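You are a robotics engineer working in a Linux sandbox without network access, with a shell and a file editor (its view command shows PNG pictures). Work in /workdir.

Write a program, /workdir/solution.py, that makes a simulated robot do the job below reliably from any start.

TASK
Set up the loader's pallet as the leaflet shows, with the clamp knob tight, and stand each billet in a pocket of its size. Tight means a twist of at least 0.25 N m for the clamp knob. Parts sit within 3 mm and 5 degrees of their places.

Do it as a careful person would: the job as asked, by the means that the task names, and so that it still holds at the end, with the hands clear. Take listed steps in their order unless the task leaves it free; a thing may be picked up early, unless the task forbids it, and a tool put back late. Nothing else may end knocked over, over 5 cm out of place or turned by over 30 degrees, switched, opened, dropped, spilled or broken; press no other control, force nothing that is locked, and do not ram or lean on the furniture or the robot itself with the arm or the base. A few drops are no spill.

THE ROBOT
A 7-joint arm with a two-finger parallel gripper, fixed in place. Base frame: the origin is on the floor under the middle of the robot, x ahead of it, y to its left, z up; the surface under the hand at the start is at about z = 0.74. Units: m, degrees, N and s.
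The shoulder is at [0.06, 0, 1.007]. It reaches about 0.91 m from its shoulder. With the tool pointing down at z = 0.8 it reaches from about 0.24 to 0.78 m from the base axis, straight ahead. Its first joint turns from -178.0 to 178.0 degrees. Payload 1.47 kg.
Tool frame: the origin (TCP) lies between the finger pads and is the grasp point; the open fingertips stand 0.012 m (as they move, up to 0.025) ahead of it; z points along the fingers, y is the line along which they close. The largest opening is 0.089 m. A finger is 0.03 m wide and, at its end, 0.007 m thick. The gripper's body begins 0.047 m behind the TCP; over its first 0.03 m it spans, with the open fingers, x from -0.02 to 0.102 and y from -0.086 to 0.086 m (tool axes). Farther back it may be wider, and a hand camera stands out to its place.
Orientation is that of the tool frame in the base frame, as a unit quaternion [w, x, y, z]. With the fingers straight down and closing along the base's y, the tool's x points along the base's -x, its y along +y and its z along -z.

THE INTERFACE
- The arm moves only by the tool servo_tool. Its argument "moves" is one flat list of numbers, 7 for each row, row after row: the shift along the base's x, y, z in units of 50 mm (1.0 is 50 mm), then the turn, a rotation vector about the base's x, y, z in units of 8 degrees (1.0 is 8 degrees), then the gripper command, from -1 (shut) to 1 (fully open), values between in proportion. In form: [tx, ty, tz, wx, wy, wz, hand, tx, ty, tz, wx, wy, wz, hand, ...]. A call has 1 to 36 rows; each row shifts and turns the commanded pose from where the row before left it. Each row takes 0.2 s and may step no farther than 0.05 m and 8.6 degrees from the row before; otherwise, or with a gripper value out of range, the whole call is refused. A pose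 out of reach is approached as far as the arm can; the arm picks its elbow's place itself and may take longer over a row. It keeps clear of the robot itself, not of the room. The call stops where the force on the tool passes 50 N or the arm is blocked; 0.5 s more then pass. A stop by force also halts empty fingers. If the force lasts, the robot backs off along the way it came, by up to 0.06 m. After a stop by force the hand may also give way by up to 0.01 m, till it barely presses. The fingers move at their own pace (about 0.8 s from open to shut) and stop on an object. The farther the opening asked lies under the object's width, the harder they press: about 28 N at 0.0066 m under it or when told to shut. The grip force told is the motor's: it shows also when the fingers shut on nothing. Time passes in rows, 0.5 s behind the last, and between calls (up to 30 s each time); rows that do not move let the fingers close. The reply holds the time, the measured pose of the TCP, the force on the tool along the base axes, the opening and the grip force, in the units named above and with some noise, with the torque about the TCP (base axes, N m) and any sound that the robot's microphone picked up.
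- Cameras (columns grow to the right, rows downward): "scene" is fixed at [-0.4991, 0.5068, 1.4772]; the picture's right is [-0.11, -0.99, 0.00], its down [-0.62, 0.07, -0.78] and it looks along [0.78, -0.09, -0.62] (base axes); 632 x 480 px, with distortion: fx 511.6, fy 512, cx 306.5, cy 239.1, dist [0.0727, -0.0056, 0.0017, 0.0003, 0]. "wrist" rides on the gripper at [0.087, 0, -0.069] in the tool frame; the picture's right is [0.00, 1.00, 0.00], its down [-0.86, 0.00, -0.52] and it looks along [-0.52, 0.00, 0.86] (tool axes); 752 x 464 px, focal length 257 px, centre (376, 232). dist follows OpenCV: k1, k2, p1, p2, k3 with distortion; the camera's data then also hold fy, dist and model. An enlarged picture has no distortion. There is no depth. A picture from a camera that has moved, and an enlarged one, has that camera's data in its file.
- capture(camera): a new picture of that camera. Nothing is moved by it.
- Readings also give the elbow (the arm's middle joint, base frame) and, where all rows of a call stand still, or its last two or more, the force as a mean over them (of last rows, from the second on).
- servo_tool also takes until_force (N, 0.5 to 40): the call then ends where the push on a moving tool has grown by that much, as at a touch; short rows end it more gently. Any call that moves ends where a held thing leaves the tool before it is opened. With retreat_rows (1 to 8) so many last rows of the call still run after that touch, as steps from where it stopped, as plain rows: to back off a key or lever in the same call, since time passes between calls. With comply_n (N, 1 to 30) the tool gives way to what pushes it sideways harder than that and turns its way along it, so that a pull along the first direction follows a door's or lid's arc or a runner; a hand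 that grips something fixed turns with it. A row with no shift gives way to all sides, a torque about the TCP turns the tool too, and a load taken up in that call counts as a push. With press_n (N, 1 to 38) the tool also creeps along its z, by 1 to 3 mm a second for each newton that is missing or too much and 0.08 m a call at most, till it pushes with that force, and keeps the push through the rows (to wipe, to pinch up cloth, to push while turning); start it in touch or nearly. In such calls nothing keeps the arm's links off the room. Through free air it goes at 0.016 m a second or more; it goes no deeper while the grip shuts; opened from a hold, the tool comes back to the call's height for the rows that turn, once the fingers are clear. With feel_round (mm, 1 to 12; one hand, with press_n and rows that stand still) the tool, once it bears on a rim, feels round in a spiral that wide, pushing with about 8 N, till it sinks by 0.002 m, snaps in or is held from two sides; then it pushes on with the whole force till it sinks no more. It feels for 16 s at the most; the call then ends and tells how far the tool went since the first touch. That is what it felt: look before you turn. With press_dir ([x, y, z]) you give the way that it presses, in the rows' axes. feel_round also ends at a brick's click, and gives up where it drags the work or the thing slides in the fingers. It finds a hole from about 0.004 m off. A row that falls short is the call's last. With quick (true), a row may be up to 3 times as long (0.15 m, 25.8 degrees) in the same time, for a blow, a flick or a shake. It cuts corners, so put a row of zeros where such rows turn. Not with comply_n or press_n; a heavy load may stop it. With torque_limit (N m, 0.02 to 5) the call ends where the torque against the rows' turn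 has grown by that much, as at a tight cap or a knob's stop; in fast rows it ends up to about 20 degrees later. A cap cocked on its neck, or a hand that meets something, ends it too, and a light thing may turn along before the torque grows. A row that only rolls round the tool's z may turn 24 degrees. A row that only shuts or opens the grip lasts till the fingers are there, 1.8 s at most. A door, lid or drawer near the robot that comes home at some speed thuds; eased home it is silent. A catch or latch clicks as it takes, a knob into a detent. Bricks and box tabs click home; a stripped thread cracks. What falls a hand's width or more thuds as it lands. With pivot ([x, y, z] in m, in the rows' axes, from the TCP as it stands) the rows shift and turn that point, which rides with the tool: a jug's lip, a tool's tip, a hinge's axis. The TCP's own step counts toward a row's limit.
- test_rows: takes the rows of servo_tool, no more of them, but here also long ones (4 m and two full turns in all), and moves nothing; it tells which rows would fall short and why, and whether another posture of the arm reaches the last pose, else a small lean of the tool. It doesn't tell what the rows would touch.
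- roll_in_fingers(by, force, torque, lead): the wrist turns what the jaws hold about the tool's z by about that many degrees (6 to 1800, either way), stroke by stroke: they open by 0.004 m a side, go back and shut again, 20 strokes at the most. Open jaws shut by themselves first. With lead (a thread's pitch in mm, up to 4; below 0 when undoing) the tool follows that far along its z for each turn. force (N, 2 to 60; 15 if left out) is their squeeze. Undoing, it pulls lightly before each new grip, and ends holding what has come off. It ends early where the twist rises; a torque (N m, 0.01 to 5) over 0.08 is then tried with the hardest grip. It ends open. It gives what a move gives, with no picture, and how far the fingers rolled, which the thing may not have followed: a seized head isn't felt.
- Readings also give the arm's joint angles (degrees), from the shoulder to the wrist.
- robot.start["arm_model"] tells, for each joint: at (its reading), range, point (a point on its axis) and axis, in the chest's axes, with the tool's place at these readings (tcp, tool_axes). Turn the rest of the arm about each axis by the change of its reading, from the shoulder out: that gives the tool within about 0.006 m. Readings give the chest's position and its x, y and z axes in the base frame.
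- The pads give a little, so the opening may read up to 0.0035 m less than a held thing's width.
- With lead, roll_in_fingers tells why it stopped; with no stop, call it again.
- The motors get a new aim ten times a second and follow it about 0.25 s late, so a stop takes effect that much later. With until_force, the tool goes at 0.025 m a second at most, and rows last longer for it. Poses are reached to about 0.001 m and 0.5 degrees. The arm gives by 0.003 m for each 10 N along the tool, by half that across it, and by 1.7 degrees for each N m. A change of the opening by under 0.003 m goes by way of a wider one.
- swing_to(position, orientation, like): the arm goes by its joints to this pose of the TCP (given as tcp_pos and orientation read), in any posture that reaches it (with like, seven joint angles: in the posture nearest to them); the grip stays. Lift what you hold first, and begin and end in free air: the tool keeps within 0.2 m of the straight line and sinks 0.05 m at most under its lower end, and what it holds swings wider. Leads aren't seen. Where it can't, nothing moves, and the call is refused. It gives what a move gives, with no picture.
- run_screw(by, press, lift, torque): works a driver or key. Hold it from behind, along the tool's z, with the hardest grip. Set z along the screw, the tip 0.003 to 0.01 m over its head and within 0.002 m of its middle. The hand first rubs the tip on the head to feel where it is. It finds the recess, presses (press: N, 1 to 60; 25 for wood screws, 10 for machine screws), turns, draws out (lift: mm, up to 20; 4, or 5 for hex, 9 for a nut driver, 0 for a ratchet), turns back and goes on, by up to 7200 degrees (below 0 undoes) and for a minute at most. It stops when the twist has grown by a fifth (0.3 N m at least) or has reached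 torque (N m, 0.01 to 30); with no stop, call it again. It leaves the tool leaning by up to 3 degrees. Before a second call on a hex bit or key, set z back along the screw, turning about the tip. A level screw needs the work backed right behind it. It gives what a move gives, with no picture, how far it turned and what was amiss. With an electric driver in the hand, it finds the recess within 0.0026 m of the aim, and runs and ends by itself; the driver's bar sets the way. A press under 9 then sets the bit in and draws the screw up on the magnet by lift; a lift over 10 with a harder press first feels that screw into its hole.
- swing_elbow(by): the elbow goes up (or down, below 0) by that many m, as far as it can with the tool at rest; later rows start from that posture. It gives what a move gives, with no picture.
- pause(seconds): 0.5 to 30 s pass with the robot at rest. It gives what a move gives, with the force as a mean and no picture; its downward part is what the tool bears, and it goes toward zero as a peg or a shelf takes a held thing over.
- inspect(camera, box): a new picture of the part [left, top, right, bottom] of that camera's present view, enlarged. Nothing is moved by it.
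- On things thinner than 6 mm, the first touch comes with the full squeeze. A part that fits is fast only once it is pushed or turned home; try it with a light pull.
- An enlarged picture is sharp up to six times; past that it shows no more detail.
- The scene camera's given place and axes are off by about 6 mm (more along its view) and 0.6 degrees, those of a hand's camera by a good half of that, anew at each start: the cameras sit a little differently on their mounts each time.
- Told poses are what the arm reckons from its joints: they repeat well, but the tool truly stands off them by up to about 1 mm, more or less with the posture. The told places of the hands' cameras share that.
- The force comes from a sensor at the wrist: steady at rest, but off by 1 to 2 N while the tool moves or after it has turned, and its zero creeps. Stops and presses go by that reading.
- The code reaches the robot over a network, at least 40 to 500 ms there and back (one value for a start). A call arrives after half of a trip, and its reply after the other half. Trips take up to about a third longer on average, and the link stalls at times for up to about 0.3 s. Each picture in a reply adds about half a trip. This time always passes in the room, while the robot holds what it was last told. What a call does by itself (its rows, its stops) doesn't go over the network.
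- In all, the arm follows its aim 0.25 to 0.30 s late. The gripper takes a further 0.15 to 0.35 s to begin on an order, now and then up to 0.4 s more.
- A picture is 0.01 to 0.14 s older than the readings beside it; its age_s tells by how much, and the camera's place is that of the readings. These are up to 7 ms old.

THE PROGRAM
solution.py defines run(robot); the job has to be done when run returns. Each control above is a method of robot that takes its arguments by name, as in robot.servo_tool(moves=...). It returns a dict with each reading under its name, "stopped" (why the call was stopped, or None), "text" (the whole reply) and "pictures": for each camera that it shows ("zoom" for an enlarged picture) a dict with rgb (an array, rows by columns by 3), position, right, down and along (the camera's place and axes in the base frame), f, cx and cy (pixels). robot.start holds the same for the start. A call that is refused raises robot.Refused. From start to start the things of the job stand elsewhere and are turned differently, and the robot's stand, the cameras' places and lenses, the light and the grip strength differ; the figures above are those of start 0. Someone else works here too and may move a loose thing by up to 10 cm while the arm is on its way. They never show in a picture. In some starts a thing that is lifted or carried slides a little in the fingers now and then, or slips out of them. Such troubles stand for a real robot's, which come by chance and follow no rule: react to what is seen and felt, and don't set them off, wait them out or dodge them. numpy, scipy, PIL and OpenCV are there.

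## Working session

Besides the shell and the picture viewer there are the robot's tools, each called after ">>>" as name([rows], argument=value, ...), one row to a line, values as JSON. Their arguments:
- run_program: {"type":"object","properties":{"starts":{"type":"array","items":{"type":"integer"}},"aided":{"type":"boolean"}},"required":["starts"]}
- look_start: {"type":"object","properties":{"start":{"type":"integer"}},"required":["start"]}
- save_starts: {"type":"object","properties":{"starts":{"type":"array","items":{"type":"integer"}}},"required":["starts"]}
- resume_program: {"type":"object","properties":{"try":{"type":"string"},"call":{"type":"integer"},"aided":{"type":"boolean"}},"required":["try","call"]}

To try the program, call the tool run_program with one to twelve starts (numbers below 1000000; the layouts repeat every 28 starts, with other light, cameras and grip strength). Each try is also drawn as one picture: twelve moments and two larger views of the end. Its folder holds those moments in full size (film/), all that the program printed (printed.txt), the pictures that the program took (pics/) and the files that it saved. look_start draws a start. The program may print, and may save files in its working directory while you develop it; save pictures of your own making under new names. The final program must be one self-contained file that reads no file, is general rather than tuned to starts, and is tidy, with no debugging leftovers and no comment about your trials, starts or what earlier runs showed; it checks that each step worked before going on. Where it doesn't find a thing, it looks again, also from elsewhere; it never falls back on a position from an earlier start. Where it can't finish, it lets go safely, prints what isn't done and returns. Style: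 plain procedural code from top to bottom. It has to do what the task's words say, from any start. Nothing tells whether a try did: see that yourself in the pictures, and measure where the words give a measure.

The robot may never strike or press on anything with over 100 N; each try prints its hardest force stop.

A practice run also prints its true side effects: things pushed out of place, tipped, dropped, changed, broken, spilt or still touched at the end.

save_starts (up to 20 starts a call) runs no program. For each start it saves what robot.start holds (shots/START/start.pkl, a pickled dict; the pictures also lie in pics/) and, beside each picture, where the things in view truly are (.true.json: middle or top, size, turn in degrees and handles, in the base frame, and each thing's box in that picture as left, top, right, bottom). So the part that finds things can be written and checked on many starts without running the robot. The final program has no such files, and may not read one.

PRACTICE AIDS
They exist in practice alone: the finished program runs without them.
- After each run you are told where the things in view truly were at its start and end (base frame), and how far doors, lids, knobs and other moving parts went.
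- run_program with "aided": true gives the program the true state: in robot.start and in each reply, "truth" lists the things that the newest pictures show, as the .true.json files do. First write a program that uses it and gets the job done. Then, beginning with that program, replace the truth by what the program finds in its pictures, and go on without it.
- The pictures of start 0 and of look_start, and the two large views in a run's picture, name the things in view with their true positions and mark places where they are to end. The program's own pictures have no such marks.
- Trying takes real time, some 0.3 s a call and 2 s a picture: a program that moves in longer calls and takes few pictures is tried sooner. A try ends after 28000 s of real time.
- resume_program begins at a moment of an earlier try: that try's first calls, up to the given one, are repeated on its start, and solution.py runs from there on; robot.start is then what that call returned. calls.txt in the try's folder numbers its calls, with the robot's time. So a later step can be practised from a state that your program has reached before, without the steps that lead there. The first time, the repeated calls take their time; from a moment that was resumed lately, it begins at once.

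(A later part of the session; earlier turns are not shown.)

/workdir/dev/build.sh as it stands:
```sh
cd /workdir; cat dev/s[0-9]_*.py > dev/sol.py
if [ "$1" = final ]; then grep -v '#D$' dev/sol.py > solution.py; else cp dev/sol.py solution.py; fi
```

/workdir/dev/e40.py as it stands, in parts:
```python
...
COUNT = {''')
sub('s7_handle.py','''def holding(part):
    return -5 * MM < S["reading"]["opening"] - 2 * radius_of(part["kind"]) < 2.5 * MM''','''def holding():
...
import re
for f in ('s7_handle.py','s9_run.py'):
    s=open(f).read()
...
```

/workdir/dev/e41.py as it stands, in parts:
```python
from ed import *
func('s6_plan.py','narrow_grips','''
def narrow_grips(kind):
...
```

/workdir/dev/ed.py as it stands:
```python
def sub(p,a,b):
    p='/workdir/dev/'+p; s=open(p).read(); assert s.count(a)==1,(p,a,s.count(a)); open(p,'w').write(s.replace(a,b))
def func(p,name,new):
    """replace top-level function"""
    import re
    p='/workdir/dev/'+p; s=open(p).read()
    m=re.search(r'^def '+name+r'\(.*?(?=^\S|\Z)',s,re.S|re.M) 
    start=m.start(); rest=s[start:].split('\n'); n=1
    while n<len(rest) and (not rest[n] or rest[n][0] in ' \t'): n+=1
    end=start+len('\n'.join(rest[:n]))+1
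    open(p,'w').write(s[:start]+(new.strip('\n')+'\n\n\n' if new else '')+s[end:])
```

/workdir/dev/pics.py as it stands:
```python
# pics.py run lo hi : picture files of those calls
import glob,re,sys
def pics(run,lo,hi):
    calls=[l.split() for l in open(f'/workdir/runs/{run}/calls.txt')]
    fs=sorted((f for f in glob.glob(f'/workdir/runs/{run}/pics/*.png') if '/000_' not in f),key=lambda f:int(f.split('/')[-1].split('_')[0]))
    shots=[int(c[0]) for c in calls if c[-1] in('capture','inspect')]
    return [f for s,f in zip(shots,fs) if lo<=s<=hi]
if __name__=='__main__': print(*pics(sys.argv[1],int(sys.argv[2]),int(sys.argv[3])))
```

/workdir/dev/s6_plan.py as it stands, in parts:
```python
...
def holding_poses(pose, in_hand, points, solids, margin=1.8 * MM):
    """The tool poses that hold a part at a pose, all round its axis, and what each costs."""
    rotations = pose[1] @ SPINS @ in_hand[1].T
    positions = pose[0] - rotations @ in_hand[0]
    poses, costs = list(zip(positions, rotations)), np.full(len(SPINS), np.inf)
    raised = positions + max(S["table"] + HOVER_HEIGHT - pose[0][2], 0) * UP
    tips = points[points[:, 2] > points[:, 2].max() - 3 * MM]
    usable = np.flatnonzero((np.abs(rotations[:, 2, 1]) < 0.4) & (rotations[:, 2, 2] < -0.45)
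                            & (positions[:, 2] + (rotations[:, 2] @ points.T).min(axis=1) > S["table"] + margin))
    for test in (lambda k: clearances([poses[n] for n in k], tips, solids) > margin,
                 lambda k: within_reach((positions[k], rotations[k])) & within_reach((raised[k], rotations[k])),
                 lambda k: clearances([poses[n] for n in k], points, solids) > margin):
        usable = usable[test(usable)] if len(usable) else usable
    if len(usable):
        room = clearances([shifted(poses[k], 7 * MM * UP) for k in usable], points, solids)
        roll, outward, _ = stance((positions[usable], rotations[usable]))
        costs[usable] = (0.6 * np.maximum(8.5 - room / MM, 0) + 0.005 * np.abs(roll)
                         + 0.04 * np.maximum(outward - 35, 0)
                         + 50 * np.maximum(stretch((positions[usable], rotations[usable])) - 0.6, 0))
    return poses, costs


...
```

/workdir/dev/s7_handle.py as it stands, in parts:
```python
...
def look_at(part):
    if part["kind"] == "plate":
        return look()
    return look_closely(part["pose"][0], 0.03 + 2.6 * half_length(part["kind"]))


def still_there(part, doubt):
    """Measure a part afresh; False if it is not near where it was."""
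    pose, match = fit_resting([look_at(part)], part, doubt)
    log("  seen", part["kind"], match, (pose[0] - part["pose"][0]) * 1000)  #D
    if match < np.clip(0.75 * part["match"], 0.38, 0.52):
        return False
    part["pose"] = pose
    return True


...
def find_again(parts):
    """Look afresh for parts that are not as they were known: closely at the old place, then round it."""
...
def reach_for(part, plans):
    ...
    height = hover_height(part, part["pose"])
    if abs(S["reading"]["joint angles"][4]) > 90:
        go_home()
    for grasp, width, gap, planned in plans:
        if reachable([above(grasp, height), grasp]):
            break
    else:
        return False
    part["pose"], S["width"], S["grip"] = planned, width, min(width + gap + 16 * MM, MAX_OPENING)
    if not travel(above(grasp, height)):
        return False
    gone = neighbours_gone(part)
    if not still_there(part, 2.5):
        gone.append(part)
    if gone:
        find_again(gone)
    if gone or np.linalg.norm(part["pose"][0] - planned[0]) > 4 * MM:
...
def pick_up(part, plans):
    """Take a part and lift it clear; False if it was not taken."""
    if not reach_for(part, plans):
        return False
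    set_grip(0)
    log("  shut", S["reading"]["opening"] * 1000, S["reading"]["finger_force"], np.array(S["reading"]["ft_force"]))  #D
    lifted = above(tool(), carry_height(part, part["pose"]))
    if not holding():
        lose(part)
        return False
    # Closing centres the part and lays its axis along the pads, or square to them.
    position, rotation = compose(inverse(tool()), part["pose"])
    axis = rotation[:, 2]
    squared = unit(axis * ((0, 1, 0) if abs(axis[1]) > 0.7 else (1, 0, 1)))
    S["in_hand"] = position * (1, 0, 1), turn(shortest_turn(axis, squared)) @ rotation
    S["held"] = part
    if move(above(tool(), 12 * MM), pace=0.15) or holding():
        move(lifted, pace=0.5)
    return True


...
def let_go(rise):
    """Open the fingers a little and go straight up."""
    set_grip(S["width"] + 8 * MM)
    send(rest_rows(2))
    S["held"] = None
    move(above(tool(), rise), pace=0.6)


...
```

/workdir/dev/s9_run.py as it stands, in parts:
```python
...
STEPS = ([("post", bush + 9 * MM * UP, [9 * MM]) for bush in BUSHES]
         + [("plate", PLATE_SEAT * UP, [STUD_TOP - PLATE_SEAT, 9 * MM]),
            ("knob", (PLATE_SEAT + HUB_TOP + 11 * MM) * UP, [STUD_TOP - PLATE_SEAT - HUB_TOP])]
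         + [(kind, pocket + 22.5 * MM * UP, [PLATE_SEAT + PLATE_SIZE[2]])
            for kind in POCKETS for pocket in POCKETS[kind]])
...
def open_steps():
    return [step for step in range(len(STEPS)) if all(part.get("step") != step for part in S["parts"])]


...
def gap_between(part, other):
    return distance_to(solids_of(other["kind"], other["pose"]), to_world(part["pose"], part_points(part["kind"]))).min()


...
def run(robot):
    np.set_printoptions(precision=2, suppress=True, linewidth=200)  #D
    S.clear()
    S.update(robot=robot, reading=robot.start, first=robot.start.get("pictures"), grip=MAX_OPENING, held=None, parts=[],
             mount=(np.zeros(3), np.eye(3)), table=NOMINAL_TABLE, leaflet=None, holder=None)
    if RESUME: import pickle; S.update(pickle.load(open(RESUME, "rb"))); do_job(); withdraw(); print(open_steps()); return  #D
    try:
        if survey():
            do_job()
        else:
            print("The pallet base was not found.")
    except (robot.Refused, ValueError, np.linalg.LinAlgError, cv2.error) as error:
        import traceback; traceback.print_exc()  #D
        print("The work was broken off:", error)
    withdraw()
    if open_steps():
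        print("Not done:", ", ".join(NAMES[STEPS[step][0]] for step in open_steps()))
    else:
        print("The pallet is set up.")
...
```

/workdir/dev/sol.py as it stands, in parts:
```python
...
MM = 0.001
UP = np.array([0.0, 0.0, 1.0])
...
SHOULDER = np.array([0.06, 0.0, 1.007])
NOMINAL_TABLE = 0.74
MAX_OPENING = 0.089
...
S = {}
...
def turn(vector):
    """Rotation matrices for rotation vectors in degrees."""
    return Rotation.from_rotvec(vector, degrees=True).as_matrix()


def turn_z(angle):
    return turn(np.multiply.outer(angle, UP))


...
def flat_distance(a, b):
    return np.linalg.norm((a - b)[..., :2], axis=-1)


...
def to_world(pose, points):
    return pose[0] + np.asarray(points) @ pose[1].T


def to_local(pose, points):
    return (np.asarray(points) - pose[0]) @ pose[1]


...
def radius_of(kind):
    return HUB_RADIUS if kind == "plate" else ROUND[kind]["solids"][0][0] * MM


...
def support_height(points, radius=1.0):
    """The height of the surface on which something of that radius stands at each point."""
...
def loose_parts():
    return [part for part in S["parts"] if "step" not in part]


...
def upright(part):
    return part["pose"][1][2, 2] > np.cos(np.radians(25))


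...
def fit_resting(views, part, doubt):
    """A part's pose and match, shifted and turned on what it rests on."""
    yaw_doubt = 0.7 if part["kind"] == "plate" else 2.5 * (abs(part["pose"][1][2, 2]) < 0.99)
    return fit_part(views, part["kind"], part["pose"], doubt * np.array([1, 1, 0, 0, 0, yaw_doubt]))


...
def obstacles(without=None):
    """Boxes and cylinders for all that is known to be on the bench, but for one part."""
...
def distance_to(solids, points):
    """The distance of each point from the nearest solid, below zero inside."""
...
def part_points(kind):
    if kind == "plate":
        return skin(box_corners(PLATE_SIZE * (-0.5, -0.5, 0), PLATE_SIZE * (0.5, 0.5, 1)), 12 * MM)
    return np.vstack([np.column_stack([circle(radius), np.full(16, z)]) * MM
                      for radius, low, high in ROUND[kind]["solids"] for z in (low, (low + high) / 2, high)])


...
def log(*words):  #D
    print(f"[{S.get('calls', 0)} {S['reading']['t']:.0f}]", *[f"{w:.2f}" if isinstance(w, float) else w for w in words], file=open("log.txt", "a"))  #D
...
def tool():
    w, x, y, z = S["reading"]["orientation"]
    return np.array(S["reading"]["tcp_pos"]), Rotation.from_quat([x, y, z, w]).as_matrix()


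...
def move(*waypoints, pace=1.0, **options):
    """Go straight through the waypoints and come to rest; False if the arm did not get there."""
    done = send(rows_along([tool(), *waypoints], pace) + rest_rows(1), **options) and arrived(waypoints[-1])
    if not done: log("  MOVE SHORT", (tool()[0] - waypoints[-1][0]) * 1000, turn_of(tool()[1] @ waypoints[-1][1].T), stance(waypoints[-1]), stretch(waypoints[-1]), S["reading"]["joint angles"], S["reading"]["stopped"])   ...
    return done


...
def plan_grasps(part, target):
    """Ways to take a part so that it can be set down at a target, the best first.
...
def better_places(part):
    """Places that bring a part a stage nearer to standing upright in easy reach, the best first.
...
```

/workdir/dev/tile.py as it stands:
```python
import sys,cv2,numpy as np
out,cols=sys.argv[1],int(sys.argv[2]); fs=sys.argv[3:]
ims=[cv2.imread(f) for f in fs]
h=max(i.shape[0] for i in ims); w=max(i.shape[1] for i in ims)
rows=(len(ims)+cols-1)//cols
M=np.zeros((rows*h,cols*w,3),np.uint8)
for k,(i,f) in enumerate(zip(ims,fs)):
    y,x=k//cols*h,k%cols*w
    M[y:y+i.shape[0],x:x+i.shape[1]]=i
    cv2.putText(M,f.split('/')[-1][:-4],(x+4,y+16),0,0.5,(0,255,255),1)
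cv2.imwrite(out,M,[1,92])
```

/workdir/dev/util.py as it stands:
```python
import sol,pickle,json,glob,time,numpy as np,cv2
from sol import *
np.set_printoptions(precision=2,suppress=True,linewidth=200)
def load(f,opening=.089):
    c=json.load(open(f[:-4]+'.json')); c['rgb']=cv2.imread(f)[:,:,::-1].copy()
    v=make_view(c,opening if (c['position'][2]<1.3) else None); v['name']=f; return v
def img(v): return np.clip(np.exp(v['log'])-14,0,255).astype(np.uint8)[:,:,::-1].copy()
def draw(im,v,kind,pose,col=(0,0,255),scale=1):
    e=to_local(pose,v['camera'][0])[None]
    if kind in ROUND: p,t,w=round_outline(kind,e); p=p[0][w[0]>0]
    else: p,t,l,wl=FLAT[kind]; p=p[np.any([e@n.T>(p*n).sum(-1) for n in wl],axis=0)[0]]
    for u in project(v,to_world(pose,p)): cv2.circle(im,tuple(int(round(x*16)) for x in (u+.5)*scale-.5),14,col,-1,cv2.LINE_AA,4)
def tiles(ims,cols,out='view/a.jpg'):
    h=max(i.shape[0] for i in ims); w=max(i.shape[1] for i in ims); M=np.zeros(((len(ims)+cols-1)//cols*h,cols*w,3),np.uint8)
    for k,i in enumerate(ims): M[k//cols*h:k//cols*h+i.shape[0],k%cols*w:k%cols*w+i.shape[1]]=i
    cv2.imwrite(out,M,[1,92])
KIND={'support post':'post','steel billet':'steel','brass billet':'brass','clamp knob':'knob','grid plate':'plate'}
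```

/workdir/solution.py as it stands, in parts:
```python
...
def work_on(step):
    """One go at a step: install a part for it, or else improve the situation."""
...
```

```bash
cd /workdir; python dev/pics.py 030_start69 188 193;  cat dev/s1_pictures.py
```

```text
/workdir/runs/030_start69/pics/392_wrist.png /workdir/runs/030_start69/pics/395_wrist.png /workdir/runs/030_start69/pics/396_zoom.png
# ---------------------------------------------------------------- pictures

def make_view(picture, opening=None):
    """A picture without distortion and its camera. A wrist view also knows the opening."""
    rgb = np.ascontiguousarray(picture["rgb"], np.uint8)
    f, cx, cy = picture["f"], picture["cx"] - 0.5, picture["cy"] - 0.5
    if picture.get("dist") is not None:
        lens = np.array([[f, 0, cx], [0, picture.get("fy", f), cy], [0, 0, 1]])
        plain = np.array([[f, 0, cx], [0, f, cy], [0, 0, 1]])
        rgb = cv2.undistort(rgb, lens, np.array(picture["dist"], float), None, plain)
    left, _, right = np.linalg.svd(np.array([picture[k] for k in ("right", "down", "along")]).T)
    view = {"log": np.log(rgb.astype(np.float32) + 14), "f": f, "centre": np.array([cx, cy]),
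            "told": (np.array(picture["position"], float), left @ right),
            "opening": opening, "fields": {}}
    mount_view(view)
    return view


def mount_view(view):
    """Correct a wrist view for the camera's mount and mark the pixels the hand leaves free."""
    view["camera"] = view["told"]
    view["free"] = np.ones(view["log"].shape[:2], np.float32)
    if view["opening"] is not None:
        view["camera"] = compose(view["told"], S["mount"])
        tool = compose(view["told"], inverse((CAMERA_AT, CAMERA_AXES.T)))
        for piece in hand_pieces(view["opening"])[:7]:
            paint(view["free"], view, to_world(tool, piece), 0)


def project(view, points):
    """Pixels of points in space; points behind the camera land far outside the picture."""
    local = to_local(view["camera"], points)
    depth = local[..., 2:]
    return np.where(depth > 0.005, view["centre"] + view["f"] * local[..., :2] / np.maximum(depth, 0.005), -1e4)


def paint(image, view, points, value):
    """Fill the outline that a convex body has in the view."""
    ahead = to_local(view["camera"], points)[:, 2] > 0.005
    if ahead.sum() >= 3:
        pixels = np.clip(project(view, points[ahead]), -2e4, 2e4).astype(np.int32)
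        cv2.fillConvexPoly(image, cv2.convexHull(pixels), value)


def sample(image, pixels):
    """The image's values at the pixels, zero outside."""
    flat = pixels.reshape(-1, 2).astype(np.float32)
    block = np.resize(flat, (len(flat) // 1024 + 1, 1024, 2))
    values = cv2.remap(image, block, None, cv2.INTER_LINEAR)
    return values.reshape(-1, *image.shape[2:])[:len(flat)].reshape(pixels.shape[:-1] + image.shape[2:])


def plane_grid(middle, half, step):
    """A level square grid of points; rows run along y."""
    line = np.arange(-round(half / step), round(half / step) + 1) * step
    x, y = np.meshgrid(line, line)
    return middle + np.dstack([x, y, 0 * x])


def thin_edges(view):
    """One-pixel edges, with the doubled angle of their normal as a two-channel image."""
    log = view["log"]
    bright = log.mean(axis=2)
    channels = np.dstack([bright, 0.9 * (log[..., 0] - log[..., 2]), log[..., 1] - bright])
    channels = cv2.GaussianBlur(channels, (0, 0), 0.7 if view["f"] < 400 else 1.1)
    gx = cv2.Sobel(channels, cv2.CV_32F, 1, 0, scale=0.125)
    gy = cv2.Sobel(channels, cv2.CV_32F, 0, 1, scale=0.125)
    cos2, sin2 = (gx * gx - gy * gy).sum(axis=2), 2 * (gx * gy).sum(axis=2)
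    strength, angle = np.hypot(cos2, sin2) ** 0.5, np.arctan2(sin2, cos2) / 2
    floor = max(3.0 * np.percentile(strength, 40), 0.004)
    dx, dy = (np.clip(strength / floor * 100 * part(angle), -3e4, 3e4).astype(np.int16)
              for part in (np.cos, np.sin))
    edges = cv2.Canny(dx, dy, 100, 170, L2gradient=True) > 0
    weight = edges * np.minimum(strength / floor / 2.2, 1)
    return np.dstack([weight * np.cos(2 * angle), weight * np.sin(2 * angle)]).astype(np.float32)


def edge_field(view, blur):
    """The thin edges spread over about that many pixels; a clean edge keeps a peak of one."""
    level = int(np.clip(round(2 * np.log2(blur)), 0, 10))
    if level not in view["fields"]:
        if "edges" not in view:
            view["edges"] = thin_edges(view)
        sigma = 2 ** (level / 2)
        field = cv2.GaussianBlur(view["edges"], (0, 0), sigma) * np.float32(2.5 * sigma)
        view["fields"][level] = field / np.maximum(np.linalg.norm(field, axis=2, keepdims=True), 1)
    return view["fields"][level]


# ---------------------------------------------------------------- outlines and fitting

def circle(radius, middle=(0, 0), count=16):
    angles = np.arange(count) * 2 * np.pi / count
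    return np.array(middle[:2]) + radius * np.column_stack([np.cos(angles), np.sin(angles)])


def rectangle(size, middle=(0, 0), bevel=0.0):
    x, y = size[0] / 2, size[1] / 2
    corners = [(x, y - bevel), (x - bevel, y), (bevel - x, y), (-x, y - bevel)]
    return np.array(middle[:2]) + np.vstack([corners, np.negative(corners)])


def prism_edges(prisms):
    """Points, tangents, lengths and the two face normals along the edges of (polygon, bottom, top).

    Material lies to the left of a polygon. With one height None, only the other face counts.
    """
    rows = []
    for polygon, bottom, top in prisms:
        walled = bottom is not None and top is not None
        for a, b in zip(polygon, np.roll(polygon, -1, axis=0)):
            length = np.linalg.norm(b - a)
            count, along = int(np.ceil(length / (9 * MM))), unit(b - a)
            rows += [[*(a + (b - a) * (k + 0.5) / count), height, *along, 0, length / count,
                      walled * along[1], walled * -along[0], 0, 0, 0, facing]
                     for k in range(count) for height, facing in ((top, 1), (bottom, -1)) if height is not None]
    rows = np.array(rows)
    return rows[:, :3], rows[:, 3:6], rows[:, 6], (rows[:, 7:10], rows[:, 10:])


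FLAT = {
    "plate": prism_edges(
        [(rectangle(PLATE_SIZE, bevel=6 * MM), 0, PLATE_SIZE[2]), (circle(HUB_RADIUS), None, HUB_TOP)]
        + [(rectangle([POCKET_SIDE[kind]] * 2, at)[::-1], 0, PLATE_SIZE[2])
           for kind in POCKETS for at in POCKETS[kind]]
        + [(circle(5.3 * MM, at, 8)[::-1], None, PLATE_SIZE[2]) for at in BUSHES]),
    "holder": prism_edges(
        [(rectangle(HOLDER_SIZE, bevel=4 * MM), 0, HOLDER_SIZE[2])]
        + [(circle(5.4 * MM, (x * MM, 0), 10), None, HOLDER_SIZE[2]) for x in (-41, 0, 41)]),
    "lobes": prism_edges(
        [(circle(MM, count=60) * (19 + np.cos(np.arange(60) * np.pi / 3))[:, None], -4 * MM, 10.5 * MM),
         (circle(6.1 * MM, count=20), None, 11.2 * MM), (circle(6.1 * MM, count=20), -11 * MM, None),
         (circle(10.7 * MM, count=24), -11 * MM, None), (circle(17.4 * MM, count=32), -4.3 * MM, None)]),
    "ring": prism_edges([(circle(radius, count=32), None, 0) for radius in RING_RADII]),
    "rings": prism_edges([(circle(radius, at, 32), None, 0) for radius in RING_RADII for at in BUSHES]),
}


def round_outline(kind, eyes):
    """Rims and side lines of a round part, and which of them show, for eyes in its frame."""
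    model, eyes = ROUND[kind], eyes[:, None] / MM
    away, toward = np.linalg.norm(eyes[..., :2], axis=-1), np.arctan2(eyes[..., 1], eyes[..., 0])
    angles, rows = [], []
    for radius, height in model["rims"]:
        count = int(8 + radius)
        angles.append(toward + (np.arange(count) + 0.5) * 2 * np.pi / count)
        rows += [(radius, height, 2 * np.pi * radius / count, 0)] * count
    for radius, low, high in model["solids"][:max(1, len(model["solids"]) - 1)]:
        count = int((high - low) / 4)
        for side in (-1, 1):
            angles.append(toward + side * np.arccos(np.minimum(radius / (away + 1e-6), 1)) + np.zeros(count))
            rows += [(radius, low + (k + 0.5) * (high - low) / count, (high - low) / count, 1)
                     for k in range(count)]
    cos, sin = np.cos(np.hstack(angles)), np.sin(np.hstack(angles))
    radii, heights, lengths, side_line = np.array(rows).T
    points = np.dstack([radii * cos, radii * sin, heights + 0 * cos])
    tangents = np.dstack([-sin * (1 - side_line), cos * (1 - side_line), side_line + 0 * cos])
    shown = (side_line == 0) | (away > radii)
    ray = eyes - points
    nearest = -(points[..., :2] * ray[..., :2]).sum(-1) / ((ray[..., :2] ** 2).sum(-1) + 1e-9)
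    rise = np.where(np.abs(ray[..., 2]) < 1e-6, 1e-6, ray[..., 2])
    for radius, low, high in model["solids"]:
        enter, leave = (low + 0.1 - heights) / rise, (high - 0.1 - heights) / rise
        first, last = np.maximum(np.minimum(enter, leave), 0), np.maximum(enter, leave)
        inside = points[..., :2] + np.clip(nearest, first, last)[..., None] * ray[..., :2]
        shown &= (last <= first) | ((inside ** 2).sum(-1) > (radius - 0.2) ** 2)
    return points * MM, tangents, shown * lengths


def outline_match(view, kind, positions, rotations, tolerance, held=False):
    """For each pose: how well the outline lies on edges, and what share of it is in sight."""
    eye, axes = view["camera"]
    eyes = np.einsum("ni,nij->nj", eye - positions, rotations)
    if kind in ROUND:
        points, tangents, weights = round_outline(kind, eyes)
    else:
        points, tangents, lengths, faces = FLAT[kind]
        weights = lengths * np.any([eyes @ normals.T > (points * normals).sum(-1) for normals in faces], axis=0)
    to_camera = rotations.transpose(0, 2, 1) @ axes
    points = points @ to_camera + ((positions - eye) @ axes)[:, None]
    tangents = tangents @ to_camera
    plane = points[..., :2] / np.maximum(points[..., 2:], 0.005)
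    du, dv = np.moveaxis(tangents[..., :2] - plane * tangents[..., 2:], -1, 0)
    squared = du * du + dv * dv + 1e-9
    pixels = view["centre"] + view["f"] * plane
    field = sample(edge_field(view, tolerance * view["f"] / max(np.median(points[:, 0, 2]), 0.05)), pixels)
    match = (field[..., 0] * (dv * dv - du * du) - field[..., 1] * 2 * du * dv) / squared
    weights = weights * np.sqrt(squared) * (points[..., 2] > 0.005)
    seen = weights * sample(np.ones_like(view["free"]) if held else view["free"], pixels)
    return (np.maximum(match, 0) * seen).sum(1) / (seen.sum(1) + 1e-9), seen.sum(1) / (weights.sum(1) + 1e-9)


def joint_match(views, kind, positions, rotations, tolerance, held=False):
    """The match over several views, each counting by how much of the outline it shows."""
    match, share = np.stack([outline_match(view, kind, positions, rotations, tolerance, held)
                             for view in views], axis=1)
    return (match * share).sum(0) / np.maximum(share.sum(0), 0.5)


def fit(views, kind, pose, spread, frame=np.eye(3), held=False, finest=0.25 * MM):
    """The pose near a guess whose outline fits the views best, and its match.

    spread holds the doubt in three shifts (mm) and three turns along the axes of frame.
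    """
    random = np.random.default_rng(0)
    spread = np.array(spread, float) * [MM, MM, MM, 1, 1, 1]
    mean, mixer = np.zeros(6), np.diag(spread)
    coarsest = max(spread[:3].max() / 2.5, finest)
    for step, tolerance in enumerate(np.geomspace(coarsest, finest, 7).tolist() + [finest] * 4):
        tries = mean + random.standard_normal((60 * np.count_nonzero(spread) * (1 if step else 3), 6)) @ mixer
        tries = np.clip(np.vstack([mean, tries]), -3.5 * spread, 3.5 * spread)
        positions = pose[0] + tries[:, :3] @ frame.T
        rotations = turn(tries[:, 3:] @ frame.T) @ pose[1]
        match = joint_match(views, kind, positions, rotations, tolerance, held)
        best = np.argsort(-match)[:8 * np.count_nonzero(spread)]
        mean = tries[best[:len(best) // 2]].mean(axis=0)
        _, sizes, directions = np.linalg.svd(tries[best] - mean, full_matrices=False)
        mixer = 1.35 * sizes[:, None] * directions / np.sqrt(len(best))
    return (positions[best[0]], rotations[best[0]]), float(match[best[0]])
```

```bash
cd /workdir; python dev/tile.py view/a.jpg 2 runs/030_start69/pics/225_zoom.png runs/030_start69/pics/229_zoom.png
```

```text
(no output)
```

View /workdir/view/a.jpg

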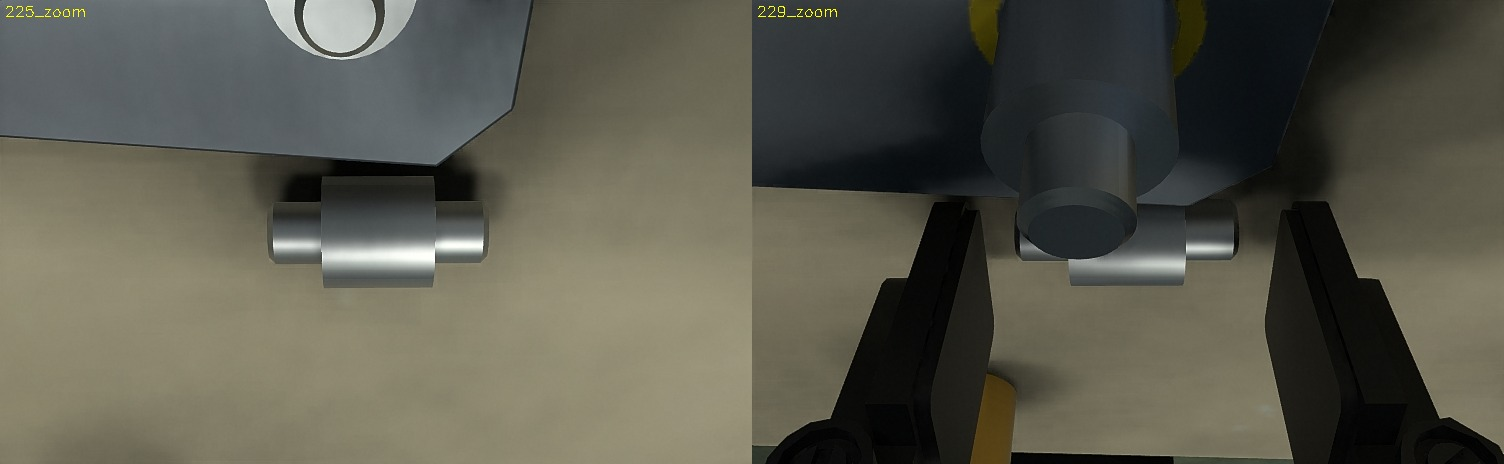

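```bash
cd /workdir; cat > dev/e42.py <<'EOF'
from ed import *
func('s7_handle.py','still_there','''
def share_in_sight(part, view):
    """How much of a part no other known thing hides from a view."""
    sight = np.linspace(to_world(part["pose"], part_points(part["kind"])), view["camera"][0], 50)
    inside = distance_to(obstacles(part), sight) < 0
    return np.mean(inside[0] | ~inside.any(axis=0))


def still_there(part, doubt):
    """Measure a part afresh; False if it is not near where it was."""
    view = look_at(part)
    pose, match = fit_resting([view], part, doubt)
    log("  seen", part["kind"], match, (pose[0] - part["pose"][0]) * 1000, float(share_in_sight(part, view)))  #D
    if match < np.clip(0.75 * part["match"], 0.38, 0.52) * max(share_in_sight(part, view), 0.5):
        return False
    part["pose"] = pose
    return True
''')
sub('s7_handle.py','''    part["pose"], S["width"], S["grip"] = planned''','''    S["tried"].append(grasp)
    part["pose"], S["width"], S["grip"] = planned''')
sub('s7_handle.py','''    S["held"] = part
    if move(''','''    S["held"], S["tried"] = part, []
    if move(''')
sub('s6_plan.py','''    return poses, costs
''','''    # A hold that has just come to nothing is not the first choice again.
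    for position, rotation in S["tried"]:
        costs += 3 * (flat_distance(positions, position) < 0.02) * (np.sum(rotations * rotation, axis=(1, 2)) > 2.3)
    return poses, costs
''')
sub('s9_run.py','''grip=MAX_OPENING, held=None, parts=[],
             mount=(np.zeros(3), np.eye(3)), table=NOMINAL_TABLE, leaflet=None, holder=None)''','''grip=MAX_OPENING, held=None,
             parts=[], tried=[], mount=(np.zeros(3), np.eye(3)), table=NOMINAL_TABLE, leaflet=None, holder=None)''')
EOF
cd dev && python e42.py && cd .. && sh dev/build.sh
```

```text
(no output)
```

>>> resume_program(try="029_start69", call=185)

```text
start 69: the program ran to its end; ended at 1326 s after 426 calls; force stops 0; side effects: none; picture: runs/031_start69/film.png
truly, at the start (base frame, m): support post middle [0.137, 0.495, 0.758], turned -171.0 degrees; support post middle [0.119, 0.571, 0.749], turned 42.0 degrees; support post middle [0.318, 0.428, 0.758], turned -23.0 degrees; grid plate middle [0.08, 0.795, 0.752], turned -167.0 degrees; steel billet middle [0.573, 0.464, 0.762], turned 155.0 degrees; steel billet middle [0.501, 0.306, 0.762], turned 11.0 degrees; steel billet middle [0.216, 0.405, 0.762], turned -32.0 degrees; steel billet middle [0.562, 0.373, 0.762], turned -94.0 degrees; brass billet middle [0.493, 0.401, 0.762], turned 172.0 degrees; brass billet middle [0.698, 0.297, 0.762], turned -147.0 degrees; brass billet middle [0.298, 0.353, 0.762], turned 17.0 degrees; brass billet middle [0.433, 0.257, 0.762], turned -146.0 degrees; clamp knob middle [0.422, 0.33, 0.751], turned 108.0 degrees
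truly, at the end (base frame, m): support post middle [0.252, 0.661, 0.765], turned -170.0 degrees; support post middle [0.416, 0.432, 0.765], turned 38.0 degrees; support post middle [0.48, 0.495, 0.765], turned -175.0 degrees; grid plate middle [0.35, 0.562, 0.786], turned -45.0 degrees; steel billet middle [0.301, 0.659, 0.778], turned -147.0 degrees; steel billet middle [0.408, 0.55, 0.778], turned -34.0 degrees; steel billet middle [0.34, 0.621, 0.778], turned -32.0 degrees; steel billet middle [0.447, 0.513, 0.778], turned -79.0 degrees; brass billet middle [0.358, 0.502, 0.778], turned -176.0 degrees; brass billet middle [0.398, 0.464, 0.778], turned -117.0 degrees; brass billet middle [0.292, 0.572, 0.778], turned 32.0 degrees; brass billet middle [0.252, 0.61, 0.778], turned -95.0 degrees; clamp knob middle [0.35, 0.562, 0.81], turned 88.0 degrees; pallet base middle [0.35, 0.562, 0.777], turned -45.0 degrees; leaflet middle [0.607, 0.687, 0.873], turned -46.0 degrees
[]
```

```bash
cd /workdir; cut -c1-200 runs/031_start69/log.txt | head -48; grep "seen" runs/031_start69/log.txt | awk '{print $5,$NF}' | tr '\n' ';'
```

```text
[185 367] STEP 1 post go 1 [67.4, 25.4, -19.3, 102.3, 9.7, 54.7, -1.2]
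[185 367] plans post 0
[185 367] ASIDE post [ 180. -150.   18.] [0. 0. 1.]
[185 367] plans post 14 11.39 [ -0.44 -15.     0.11] 36.00 14.00 [10.   -0.   19.26]
[185 367] ASIDE post [ 180. -150.    9.] [0.5  0.87 0.  ]
[189 372]   seen post 0.77 [-0.    0.17  0.  ] 1.00
[192 378]   seen post 0.52 [0.15 0.08 0.  ] 0.58
[195 384]   shut 36.00 24.60 [ 0.5 -0.5  0.2]
[197 388] LOST post 0.00 [0.39 0.39 0.84]
[211 410] examine [ 120. -288.   14.] [] ['post']
[215 422] examine [ 192. -224.   14.] [('post', 0.18, 0.0), ('post', 0.16, 0.0), ('post', 0.16, 0.0), ('post', 0.12, 1.0)] ['post']
[219 434] examine [ 128. -224.   14.] [('post', 0.15, 0.0), ('post', 0.15, 0.0), ('post', 0.12, 0.0), ('post', 0.09, 0.0)] ['post']
[219 434] parts plate0.81 brass0.85 brass0.82 brass0.82 steel0.77 brass0.77 steel0.76 steel0.74 steel0.74 knob0.68 missing ['post']
[241 481] examine [128. -84.  14.] [('post', 0.7, 0.0), ('post', 0.17, 0.0), ('post', 0.17, 1.0), ('post', 0.17, 0.0)] []
[241 481] parts plate0.81 brass0.85 brass0.82 brass0.82 steel0.77 brass0.77 steel0.76 steel0.74 steel0.74 knob0.68 post0.70 missing []
[241 481] STEP 1 post go 2 [61.9, 19.9, -9.5, 110.5, 4.2, 50.1, -41.9]
[241 481] plans post 0
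[241 481] ASIDE post [ 180. -150.   18.] [0. 0. 1.]
[241 481] plans post 8 11.56 [-6.99 -0.    0.  ] 36.00 14.00 [ 6.   -0.   19.26]
[241 481] ASIDE post [ 180. -150.    9.] [-0. -1.  0.]
[245 488]   seen post 0.75 [ 0.25 -0.14  0.  ] 1.00
[248 495]   seen post 0.78 [0.32 0.18 0.  ] 1.00
[251 501]   shut 36.00 25.00 [-0.1  0.4  0. ]
[257 511]   in hand 0.71 [-0.51 -0.01 -0.14] [-0.    1.43  0.  ]
[260 516]   hanging [ 0.  -0.4  0. ] [0.35 0.33 3.83] short 0.00
[261 518]   lowered gently [0.85 0.53 0.13] [-0.3  0.3  0.1] [-0.04 -0.04  0.01]
[264 523] STEP 1 post go 3 [62.6, 14.3, -21.7, 118.1, 17.0, 61.5, 30.9]
[264 523] plans post 6 7.66 [-137.6   -38.4   -35.06] 18.00 14.00 [-7.23 -0.   23.42]
[264 523] ASIDE post [ 180. -150.   18.] [0. 0. 1.]
[268 529]   seen post 0.75 [0.36 0.56 0.  ] 1.00
[271 536]   seen post 0.68 [0.15 0.28 0.  ] 1.00
[274 541]   shut 17.50 25.00 [-0.3  0.1 -0.2]
[280 552]   in hand 0.65 [-1.42 -0.3   0.6 ] [-0.    2.25 -0.  ]
[283 557]   hanging [-0.2 -0.4 -0.7] [-0.15  0.66  3.43] short 0.00
[284 559]   lowered gently [ 0.65  0.26 -0.07] [ 0.4 -0.4  0.4] [0.02 0.03 0.01]
[289 570]   HOME [61.7, -21.2, 0.8, 128.2, 0.5, 52.8, -0.3]
[295 581]   pallet 0.81 [0.61 0.48 0.61] [-0.09 -0.51] -0.06
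[295 581] STEP 1 post go 4 [61.1, 20.5, -5.8, 93.4, 5.0, 51.4, 40.6]
[295 581] plans post 8 2.10 [-1.41 -0.    0.  ] 18.00 14.00 [ 0.  0. 19.]
[299 585]   seen post 0.85 [0.16 1.57 0.  ] 1.00
[302 592]   seen post 0.90 [0.24 0.01 0.  ] 1.00
[305 598]   shut 17.80 24.70 [-0.1  0.1  0.2]
[310 605]   pallet 0.95 [0.34] [0.1  0.34] 0.00
[312 609]   in hand 0.72 [-0.41  0.44 -0.33] [-0.    0.43  0.  ]
[315 614]   hanging [-0.1 -0.1  0.1] [ 0.58 -0.58 12.88] short 0.00
[316 618]   lowered gently [ 0.18 -0.28 -0.22] [-0.3  0.   0.4] [0.   0.04 0.01]
[320 622]   check post 0.91 [0.77 0.08 0.4 ] 0.37
[320 622] STEP 3 plate go 1 [51.9, 42.1, -3.6, 73.8, 2.8, 64.7, 3.0]
0.77 1.00;0.52 0.58;0.75 1.00;0.78 1.00;0.75 1.00;0.68 1.00;0.85 1.00;0.90 1.00;0.93 1.00;0.89 1.00;0.91 1.00;0.91 1.00;0.79 1.00;0.90 1.00;0.87 1.00;0.89 1.00;0.86 1.00;0.89 1.00;0.87 1.00;0.91 1.00;0.88 1.00;0.87 1.00;0.94 1.00;0.84 1.00;0.91 1.00;0.89 1.00;0.92 1.00;0.89 1.00;0.93 1.00;0.91 1.00;
```

```bash
cd /workdir; cat > dev/e43.py <<'EOF'
from ed import *
func('s7_handle.py','lose','''
def lose(part):
    """Give up the hold on a part that is gone or out of control, and look for it."""
    place = tool()[0]
    log("LOST", part["kind"], S["reading"]["opening"] * 1000, place)  #D
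    let_go(0.06)
    part["pose"] = place + (support_height(place) + 14 * MM - place[2]) * UP, np.eye(3)
    find_again([part])
''')
EOF
cd dev && python e43.py && cd ..; sed -i 's|^RESUME = .*|RESUME = None  #D|' dev/s9_run.py; sh dev/build.sh; ls runs/029_start5[2-6]/state*.pkl | tr '\n' ' ' | cut -c1-900
cat > dev/t13.py <<'EOF'
from util import *
import sys,os
os.chdir('/tmp')
rng=np.random.default_rng(int(sys.argv[1]))
states=sorted(glob.glob('/workdir/runs/029_start*/state*.pkl'))
t0=time.time(); n=bad=0
while time.time()-t0<520:
    f=states[rng.integers(len(states))]
    S.clear(); S.update(pickle.load(open(f,'rb'))); S['reading']={'t':0}; S['tried']=[]
    if not open_steps(): continue
    kind=STEPS[open_steps()[0]][0]
    if kind=='plate': continue
    c=[p for p in loose_parts() if p['kind']==kind]
    if not c: continue
    k=c[0]
    for _ in range(100):
        spot=to_world(S['bench'],np.array([rng.uniform(-.55,.55),rng.uniform(-.22,.25),0]))
        R=turn_z(rng.uniform(0,360))@turn([0,90,0])
        spot[2]=support_height(spot)+radius_of(kind)
        k['pose']=spot,R
        d=distance_to(obstacles(k),to_world(k['pose'],part_points(kind))).min()
        if d>-0.2*MM: break
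    n+=1; start=to_local(S['bench'],spot)*1000; r=flat_distance(spot,SHOULDER); hist=[]
    for go in range(4):
        for s in better_places(k):
            plans=plan_grasps(k,s)
            if plans: k['pose']=s; hist.append(round(plans[0][1]*1000)); break
        if upright(k) or not plans: break
    if not upright(k):
        bad+=1
        near=[(o['kind'],'step' in o,round(gap_between(k,o)*1000)) for o in S['parts'] if o is not k and gap_between(k,o)<0.06]
        print(f[14:],kind,start,'r %.2f'%r,'d %.0f'%(d*1000),hist,near,flush=True)
print(n,bad)
EOF
cd dev; (OMP_NUM_THREADS=1 python t13.py 1 > /tmp/o1 2>&1 & OMP_NUM_THREADS=1 python t13.py 2 > /tmp/o2 2>&1; wait); cat /tmp/o1 /tmp/o2 | cut -c1-200
```

```text
runs/029_start52/state127.pkl runs/029_start52/state164.pkl runs/029_start52/state188.pkl runs/029_start52/state213.pkl runs/029_start52/state23.pkl runs/029_start52/state238.pkl runs/029_start52/state263.pkl runs/029_start52/state288.pkl runs/029_start52/state312.pkl runs/029_start52/state337.pkl runs/029_start52/state48.pkl runs/029_start52/state73.pkl runs/029_start52/state99.pkl runs/029_start53/state127.pkl runs/029_start53/state147.pkl runs/029_start53/state182.pkl runs/029_start53/state207.pkl runs/029_start53/state23.pkl runs/029_start53/state232.pkl runs/029_start53/state258.pkl runs/029_start53/state283.pkl runs/029_start53/state311.pkl runs/029_start53/state339.pkl runs/029_start53/state363.pkl runs/029_start53/state48.pkl runs/029_start53/state74.pkl runs/029_start53/state99.pkl runs/029_start54/state101.pkl runs/029_start54/state129.pkl runs/029_start54/state163.pkl runs/029
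029_start51/state337.pkl knob [-373.28  235.86   19.3 ] r 1.02 d 59 [] []
029_start74/state183.pkl knob [289.44 108.01  19.3 ] r 0.72 d 2 [] [('steel', False, 13), ('steel', False, 2)]
029_start56/state48.pkl post [459.46 104.13   9.  ] r 0.78 d 41 [] [('brass', False, 41)]
029_start69/state185.pkl post [-512.72 -132.21    9.  ] r 0.85 d 18 [] [('plate', False, 18)]
029_start56/state73.pkl post [-442.51  128.24    9.  ] r 0.94 d 112 [] []
029_start51/state347.pkl knob [-512.55  -18.15   19.3 ] r 0.90 d 1000 [] []
029_start66/state27.pkl post [-459.75  215.6     9.  ] r 0.92 d 35 [] [('plate', False, 35)]
029_start51/state23.pkl post [-477.88  233.3     9.  ] r 1.07 d 46 [] [('plate', False, 46)]
029_start51/state431.pkl steel [491.87 232.02  20.  ] r 0.93 d 1000 [] []
029_start51/state260.pkl post [249.07 187.98   9.  ] r 0.83 d 1 [] [('brass', False, 1)]
029_start51/state86.pkl post [-366.76  210.3     9.  ] r 0.99 d 57 [] []
029_start66/state51.pkl post [427.05 205.74   9.  ] r 0.85 d 60 [] []
029_start54/state24.pkl post [305.6  216.92   9.  ] r 0.86 d 1000 [] []
029_start65/state314.pkl brass [489.18 234.03  15.  ] r 0.93 d 1000 [] []
029_start69/state27.pkl post [-250.9   243.74    9.  ] r 0.96 d 1000 [] []
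029_start69/state242.pkl post [-351.64  166.1     9.  ] r 0.94 d 22 [] [('plate', False, 22)]
029_start51/state505.pkl brass [-458.96   85.37   15.  ] r 0.94 d 1000 [] []
029_start54/state190.pkl steel [463.84 219.48  20.  ] r 0.92 d 1000 [] []
029_start74/state291.pkl steel [542.85 229.34  20.  ] r 0.96 d 1000 [] []
029_start74/state383.pkl brass [-500.62  188.17   15.  ] r 0.89 d 1000 [] []
029_start69/state27.pkl post [-464.12 -155.06    9.  ] r 0.79 d 6 [] [('plate', False, 6)]
029_start69/state136.pkl post [-429.26   35.4     9.  ] r 0.89 d 18 [] [('plate', False, 18)]
029_start69/state53.pkl post [-337.02  209.31    9.  ] r 0.97 d 1000 [] []
029_start74/state336.pkl brass [519.09 173.74  15.  ] r 0.90 d 1000 [] []
029_start55/state304.pkl brass [-464.94  218.76   15.  ] r 0.91 d 1000 [] []
029_start51/state260.pkl post [-491.21  174.28    9.  ] r 1.03 d 15 [] [('plate', False, 15)]
029_start65/state241.pkl steel [-431.52  125.51   20.  ] r 0.90 d 1000 [] []
029_start69/state269.pkl post [-313.44  107.14   14.  ] r 0.87 d 0 [] [('plate', False, 0)]
029_start74/state127.pkl post [281.83 213.34   9.  ] r 0.82 d 1000 [] []
029_start51/state23.pkl post [-431.02   23.83   14.  ] r 0.88 d 0 [] [('plate', False, 0)]
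029_start53/state147.pkl knob [265.62 181.7   19.3 ] r 0.74 d 15 [] []
029_start51/state59.pkl post [469.91 184.09   9.  ] r 0.88 d 1000 [] []
211 32
029_start69/state159.pkl post [-221.66  162.69    9.  ] r 0.87 d 61 [] []
029_start74/state27.pkl post [-539.21  168.91    9.  ] r 0.90 d 1000 [] []
029_start51/state337.pkl knob [-496.09  -36.89   19.3 ] r 0.88 d 1000 [] []
029_start56/state126.pkl knob [-236.02  207.53   19.3 ] r 0.89 d 41 [] []
029_start51/state505.pkl brass [443.66 187.48  15.  ] r 0.87 d 1000 [] []
029_start65/state290.pkl brass [-491.99  239.02   15.  ] r 1.02 d 1000 [] []
029_start55/state73.pkl post [-546.49  206.21    9.  ] r 0.95 d 1000 [] []
029_start56/state126.pkl knob [-420.61  234.86   19.3 ] r 1.01 d 1000 [] []
029_start51/state456.pkl steel [431.88 229.52  20.  ] r 0.91 d 1000 [] []
029_start66/state99.pkl post [509.85 244.29   9.  ] r 0.92 d 1000 [] []
029_start65/state265.pkl steel [-309.19  221.75   20.  ] r 0.92 d 70 [] []
029_start65/state190.pkl steel [-487.88  135.13   20.  ] r 0.94 d 1000 [] []
029_start51/state406.pkl steel [-416.55  162.52   20.  ] r 0.98 d 1000 [] []
029_start69/state159.pkl post [457.62 212.12   9.  ] r 0.86 d 1000 [] []
029_start65/state290.pkl brass [-406.14  162.63   15.  ] r 0.91 d 1000 [] []
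029_start56/state73.pkl post [-280.36  210.6     9.  ] r 0.92 d 1000 [] []
029_start51/state229.pkl post [-363.3   133.58    9.  ] r 0.92 d 6 [] [('plate', False, 6)]
029_start69/state242.pkl post [-508.99  -21.12    9.  ] r 0.91 d 51 [] [('plate', False, 51)]
029_start51/state347.pkl knob [431.08 200.85  19.3 ] r 0.88 d 1000 [] []
029_start65/state53.pkl post [-326.88  219.82    9.  ] r 0.92 d 63 [] []
029_start65/state314.pkl brass [-443.32  221.44   15.  ] r 0.98 d 1000 [] []
029_start54/state314.pkl brass [-324.83  216.72   15.  ] r 0.90 d 39 [] []
029_start55/state23.pkl post [-426.89  166.19    9.  ] r 0.85 d 88 [] []
029_start54/state129.pkl knob [ 44.58 100.    19.3 ] r 0.70 d 8 [] [('plate', True, 22)]
029_start56/state309.pkl brass [-488.81  232.21   15.  ] r 1.05 d 1000 [] []
029_start51/state111.pkl post [-404.56  215.6     9.  ] r 1.01 d 34 [] [('plate', False, 34)]
029_start51/state337.pkl knob [-497.85  181.37   19.3 ] r 1.04 d 1000 [] []
029_start51/state59.pkl post [357.19   6.03   9.  ] r 0.67 d 7 [] [('brass', False, 11), ('steel', False, 58), ('steel', False, 7)]
029_start55/state23.pkl post [-547.64  135.05    9.  ] r 0.90 d 149 [] []
029_start51/state406.pkl steel [531.79 198.41  20.  ] r 0.92 d 1000 [] []
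209 30
```

```bash
cd /workdir; cat > dev/force.txt <<'EOF'
RESUME = "/workdir/runs/029_start74/STATE.pkl"
_grips, _put = grips, put_aside
F = {"on": True}
def grips(part, target):
    return [o for o in _grips(part, target) if not F["on"] or abs(o[1] - WIDTH) < 1e-4]
def put_aside(part, spot):
    done = _put(part, spot)
    F["on"] = False
    return done
def do_job():
    step = open_steps()[0]
    for _ in range(5):
        if step in open_steps(): work_on(step)
EOF
sh dev/build.sh; sed 's/STATE/state81/; s/WIDTH/0.010/' dev/force.txt >> solution.py
```

```text
(no output)
```

>>> resume_program(try="029_start74", call=81)

```text
start 74: the program ran to its end; ended at 307 s after 74 calls; force stops 0; side effects: none; picture: runs/032_start74/film.png
truly, at the start (base frame, m): support post middle [0.277, 0.384, 0.749], turned 133.0 degrees; support post middle [0.407, 0.141, 0.758], turned 137.0 degrees; support post middle [0.544, 0.19, 0.758], turned -8.0 degrees; grid plate middle [0.165, 0.644, 0.752], turned -84.0 degrees; steel billet middle [0.428, 0.225, 0.762], turned -32.0 degrees; steel billet middle [0.491, 0.138, 0.762], turned 64.0 degrees; steel billet middle [0.687, 0.266, 0.762], turned 147.0 degrees; steel billet middle [0.778, 0.244, 0.762], turned -136.0 degrees; brass billet middle [0.853, 0.206, 0.762], turned -173.0 degrees; brass billet middle [0.601, 0.103, 0.762], turned -163.0 degrees; brass billet middle [0.729, 0.053, 0.762], turned 160.0 degrees; brass billet middle [0.669, 0.327, 0.762], turned 135.0 degrees; clamp knob middle [0.577, 0.023, 0.751], turned 70.0 degrees; pallet base middle [0.456, 0.385, 0.777], turned -45.0 degrees
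truly, at the end (base frame, m): support post middle [0.523, 0.255, 0.765], turned -154.0 degrees; support post middle [0.358, 0.484, 0.765], turned -176.0 degrees; support post middle [0.586, 0.319, 0.765], turned 7.0 degrees; grid plate middle [0.165, 0.644, 0.752], turned -84.0 degrees; steel billet middle [0.428, 0.225, 0.762], turned -32.0 degrees; steel billet middle [0.491, 0.138, 0.762], turned 64.0 degrees; steel billet middle [0.687, 0.266, 0.762], turned 147.0 degrees; steel billet middle [0.778, 0.244, 0.762], turned -136.0 degrees; brass billet middle [0.853, 0.206, 0.762], turned -173.0 degrees; brass billet middle [0.601, 0.103, 0.762], turned -163.0 degrees; brass billet middle [0.729, 0.053, 0.762], turned 160.0 degrees; brass billet middle [0.669, 0.327, 0.762], turned 135.0 degrees; clamp knob middle [0.577, 0.023, 0.751], turned 70.0 degrees; pallet base middle [0.456, 0.385, 0.777], turned -45.0 degrees; leaflet middle [0.631, 0.616, 0.873], turned -56.0 degrees
[3, 4, 5, 6, 7, 8, 9, 10, 11, 12]
```

```bash
cd /workdir; cut -c1-200 runs/032_start74/log.txt; sh dev/build.sh; sed 's/STATE/state442/; s/WIDTH/0.045/' dev/force.txt >> solution.py
```

```text
[81 176] plans post 0
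[81 176] ASIDE post [-210. -150.   18.] [0. 0. 1.]
[81 176] plans post 4 13.80 [-16.09   0.    -0.  ] 10.00 14.00 [-26.5   -0.    19.85]
[81 176] ASIDE post [-210. -150.    9.] [ 0.87 -0.5   0.  ]
[85 181]   seen post 0.65 [-0.6   0.26  0.  ] 1.00
[88 188]   seen post 0.58 [-0.1  -0.22  0.  ] 1.00
[91 193]   shut 10.00 23.80 [-0.2  0.   0.1]
[97 205]   in hand 0.41 [ 0.19 -0.38 -0.34] [ 0.   -0.01 -0.  ]
[100 210]   hanging [-0.3  0.4  0. ] [-0.12  0.18  3.77] short 1.00
[101 211]   lowered gently [-0.02  0.18 -0.03] [ 0.  -0.3 -0.3] [0.03 0.02 0.  ]
[104 216] plans post 8 6.53 [-103.38  -13.43  -56.42] 18.00 14.00 [-9.09 -0.   22.46]
[104 216] ASIDE post [-210. -150.   18.] [0. 0. 1.]
[108 223]   seen post 0.69 [-0.48  0.64  0.  ] 1.00
[111 230]   seen post 0.72 [-0.01  0.19  0.  ] 1.00
[114 235]   shut 17.60 24.10 [-0.2  0.2 -0.1]
[120 247]   in hand 0.60 [-1.93  0.33 -0.27] [ 0.   -0.27  0.  ]
[123 252]   hanging [ 0.3  0.3 -0.6] [0.18 0.15 3.99] short 0.00
[124 254]   lowered gently [0.18 0.45 0.69] [-0.1 -0.4  0.4] [ 0.03  0.01 -0.02]
[127 259] plans post 8 2.09 [ 3.38 -0.    0.  ] 18.00 14.00 [ 0.  0. 19.]
[129 261]   elbow [50.3, 34.6, 23.7, 90.3, -6.1, 88.7, 15.7]
[132 264]   seen post 0.86 [-0.1  -0.61  0.  ] 1.00
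[135 271]   seen post 0.83 [-0.1  -0.12  0.  ] 1.00
[138 276]   shut 18.00 23.60 [-0.3 -0.5 -0.4]
[143 284]   pallet 0.94 [0.31] [-0.13 -0.  ] 0.00
[145 288]   in hand 0.72 [-0.33  0.37  0.39] [ 0.    0.92 -0.  ]
[148 293]   hanging [ 0.4  0.4 -0.4] [-0.54 -0.4  12.69] short 0.00
[149 297]   lowered gently [-0.54 -0.   -0.41] [-0.2 -0.4  0.2] [0.03 0.   0.  ]
[153 302]   check post 0.81 [0.67 0.51 0.2 ] 0.40
```

>>> resume_program(try="029_start74", call=442)

```text
start 74: the program ran to its end; ended at 1040 s after 12 calls; force stops 0; side effects: none; picture: runs/033_start74/film.png
truly, at the start (base frame, m): support post middle [0.277, 0.384, 0.749], turned 133.0 degrees; support post middle [0.407, 0.141, 0.758], turned 137.0 degrees; support post middle [0.544, 0.19, 0.758], turned -8.0 degrees; grid plate middle [0.165, 0.644, 0.752], turned -84.0 degrees; steel billet middle [0.428, 0.225, 0.762], turned -32.0 degrees; steel billet middle [0.491, 0.138, 0.762], turned 64.0 degrees; steel billet middle [0.687, 0.266, 0.762], turned 147.0 degrees; steel billet middle [0.778, 0.244, 0.762], turned -136.0 degrees; brass billet middle [0.853, 0.206, 0.762], turned -173.0 degrees; brass billet middle [0.601, 0.103, 0.762], turned -163.0 degrees; brass billet middle [0.729, 0.053, 0.762], turned 160.0 degrees; brass billet middle [0.669, 0.327, 0.762], turned 135.0 degrees; clamp knob middle [0.577, 0.023, 0.751], turned 70.0 degrees; pallet base middle [0.456, 0.385, 0.777], turned -45.0 degrees
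truly, at the end (base frame, m): support post middle [0.523, 0.255, 0.765], turned -178.0 degrees; support post middle [0.358, 0.483, 0.765], turned -176.0 degrees; support post middle [0.586, 0.319, 0.765], turned 7.0 degrees; grid plate middle [0.456, 0.385, 0.786], turned -45.0 degrees; steel billet middle [0.446, 0.443, 0.778], turned -2.0 degrees; steel billet middle [0.407, 0.481, 0.778], turned 151.0 degrees; steel billet middle [0.513, 0.375, 0.778], turned 147.0 degrees; steel billet middle [0.704, 0.275, 0.762], turned -103.0 degrees; brass billet middle [0.853, 0.206, 0.762], turned -173.0 degrees; brass billet middle [0.601, 0.103, 0.762], turned -163.0 degrees; brass billet middle [0.729, 0.053, 0.762], turned 160.0 degrees; brass billet middle [0.669, 0.327, 0.762], turned 135.0 degrees; clamp knob middle [0.456, 0.385, 0.81], turned 76.0 degrees; tape measure middle [1.068, 0.29, 0.773], turned -20.0 degrees
[11]
```

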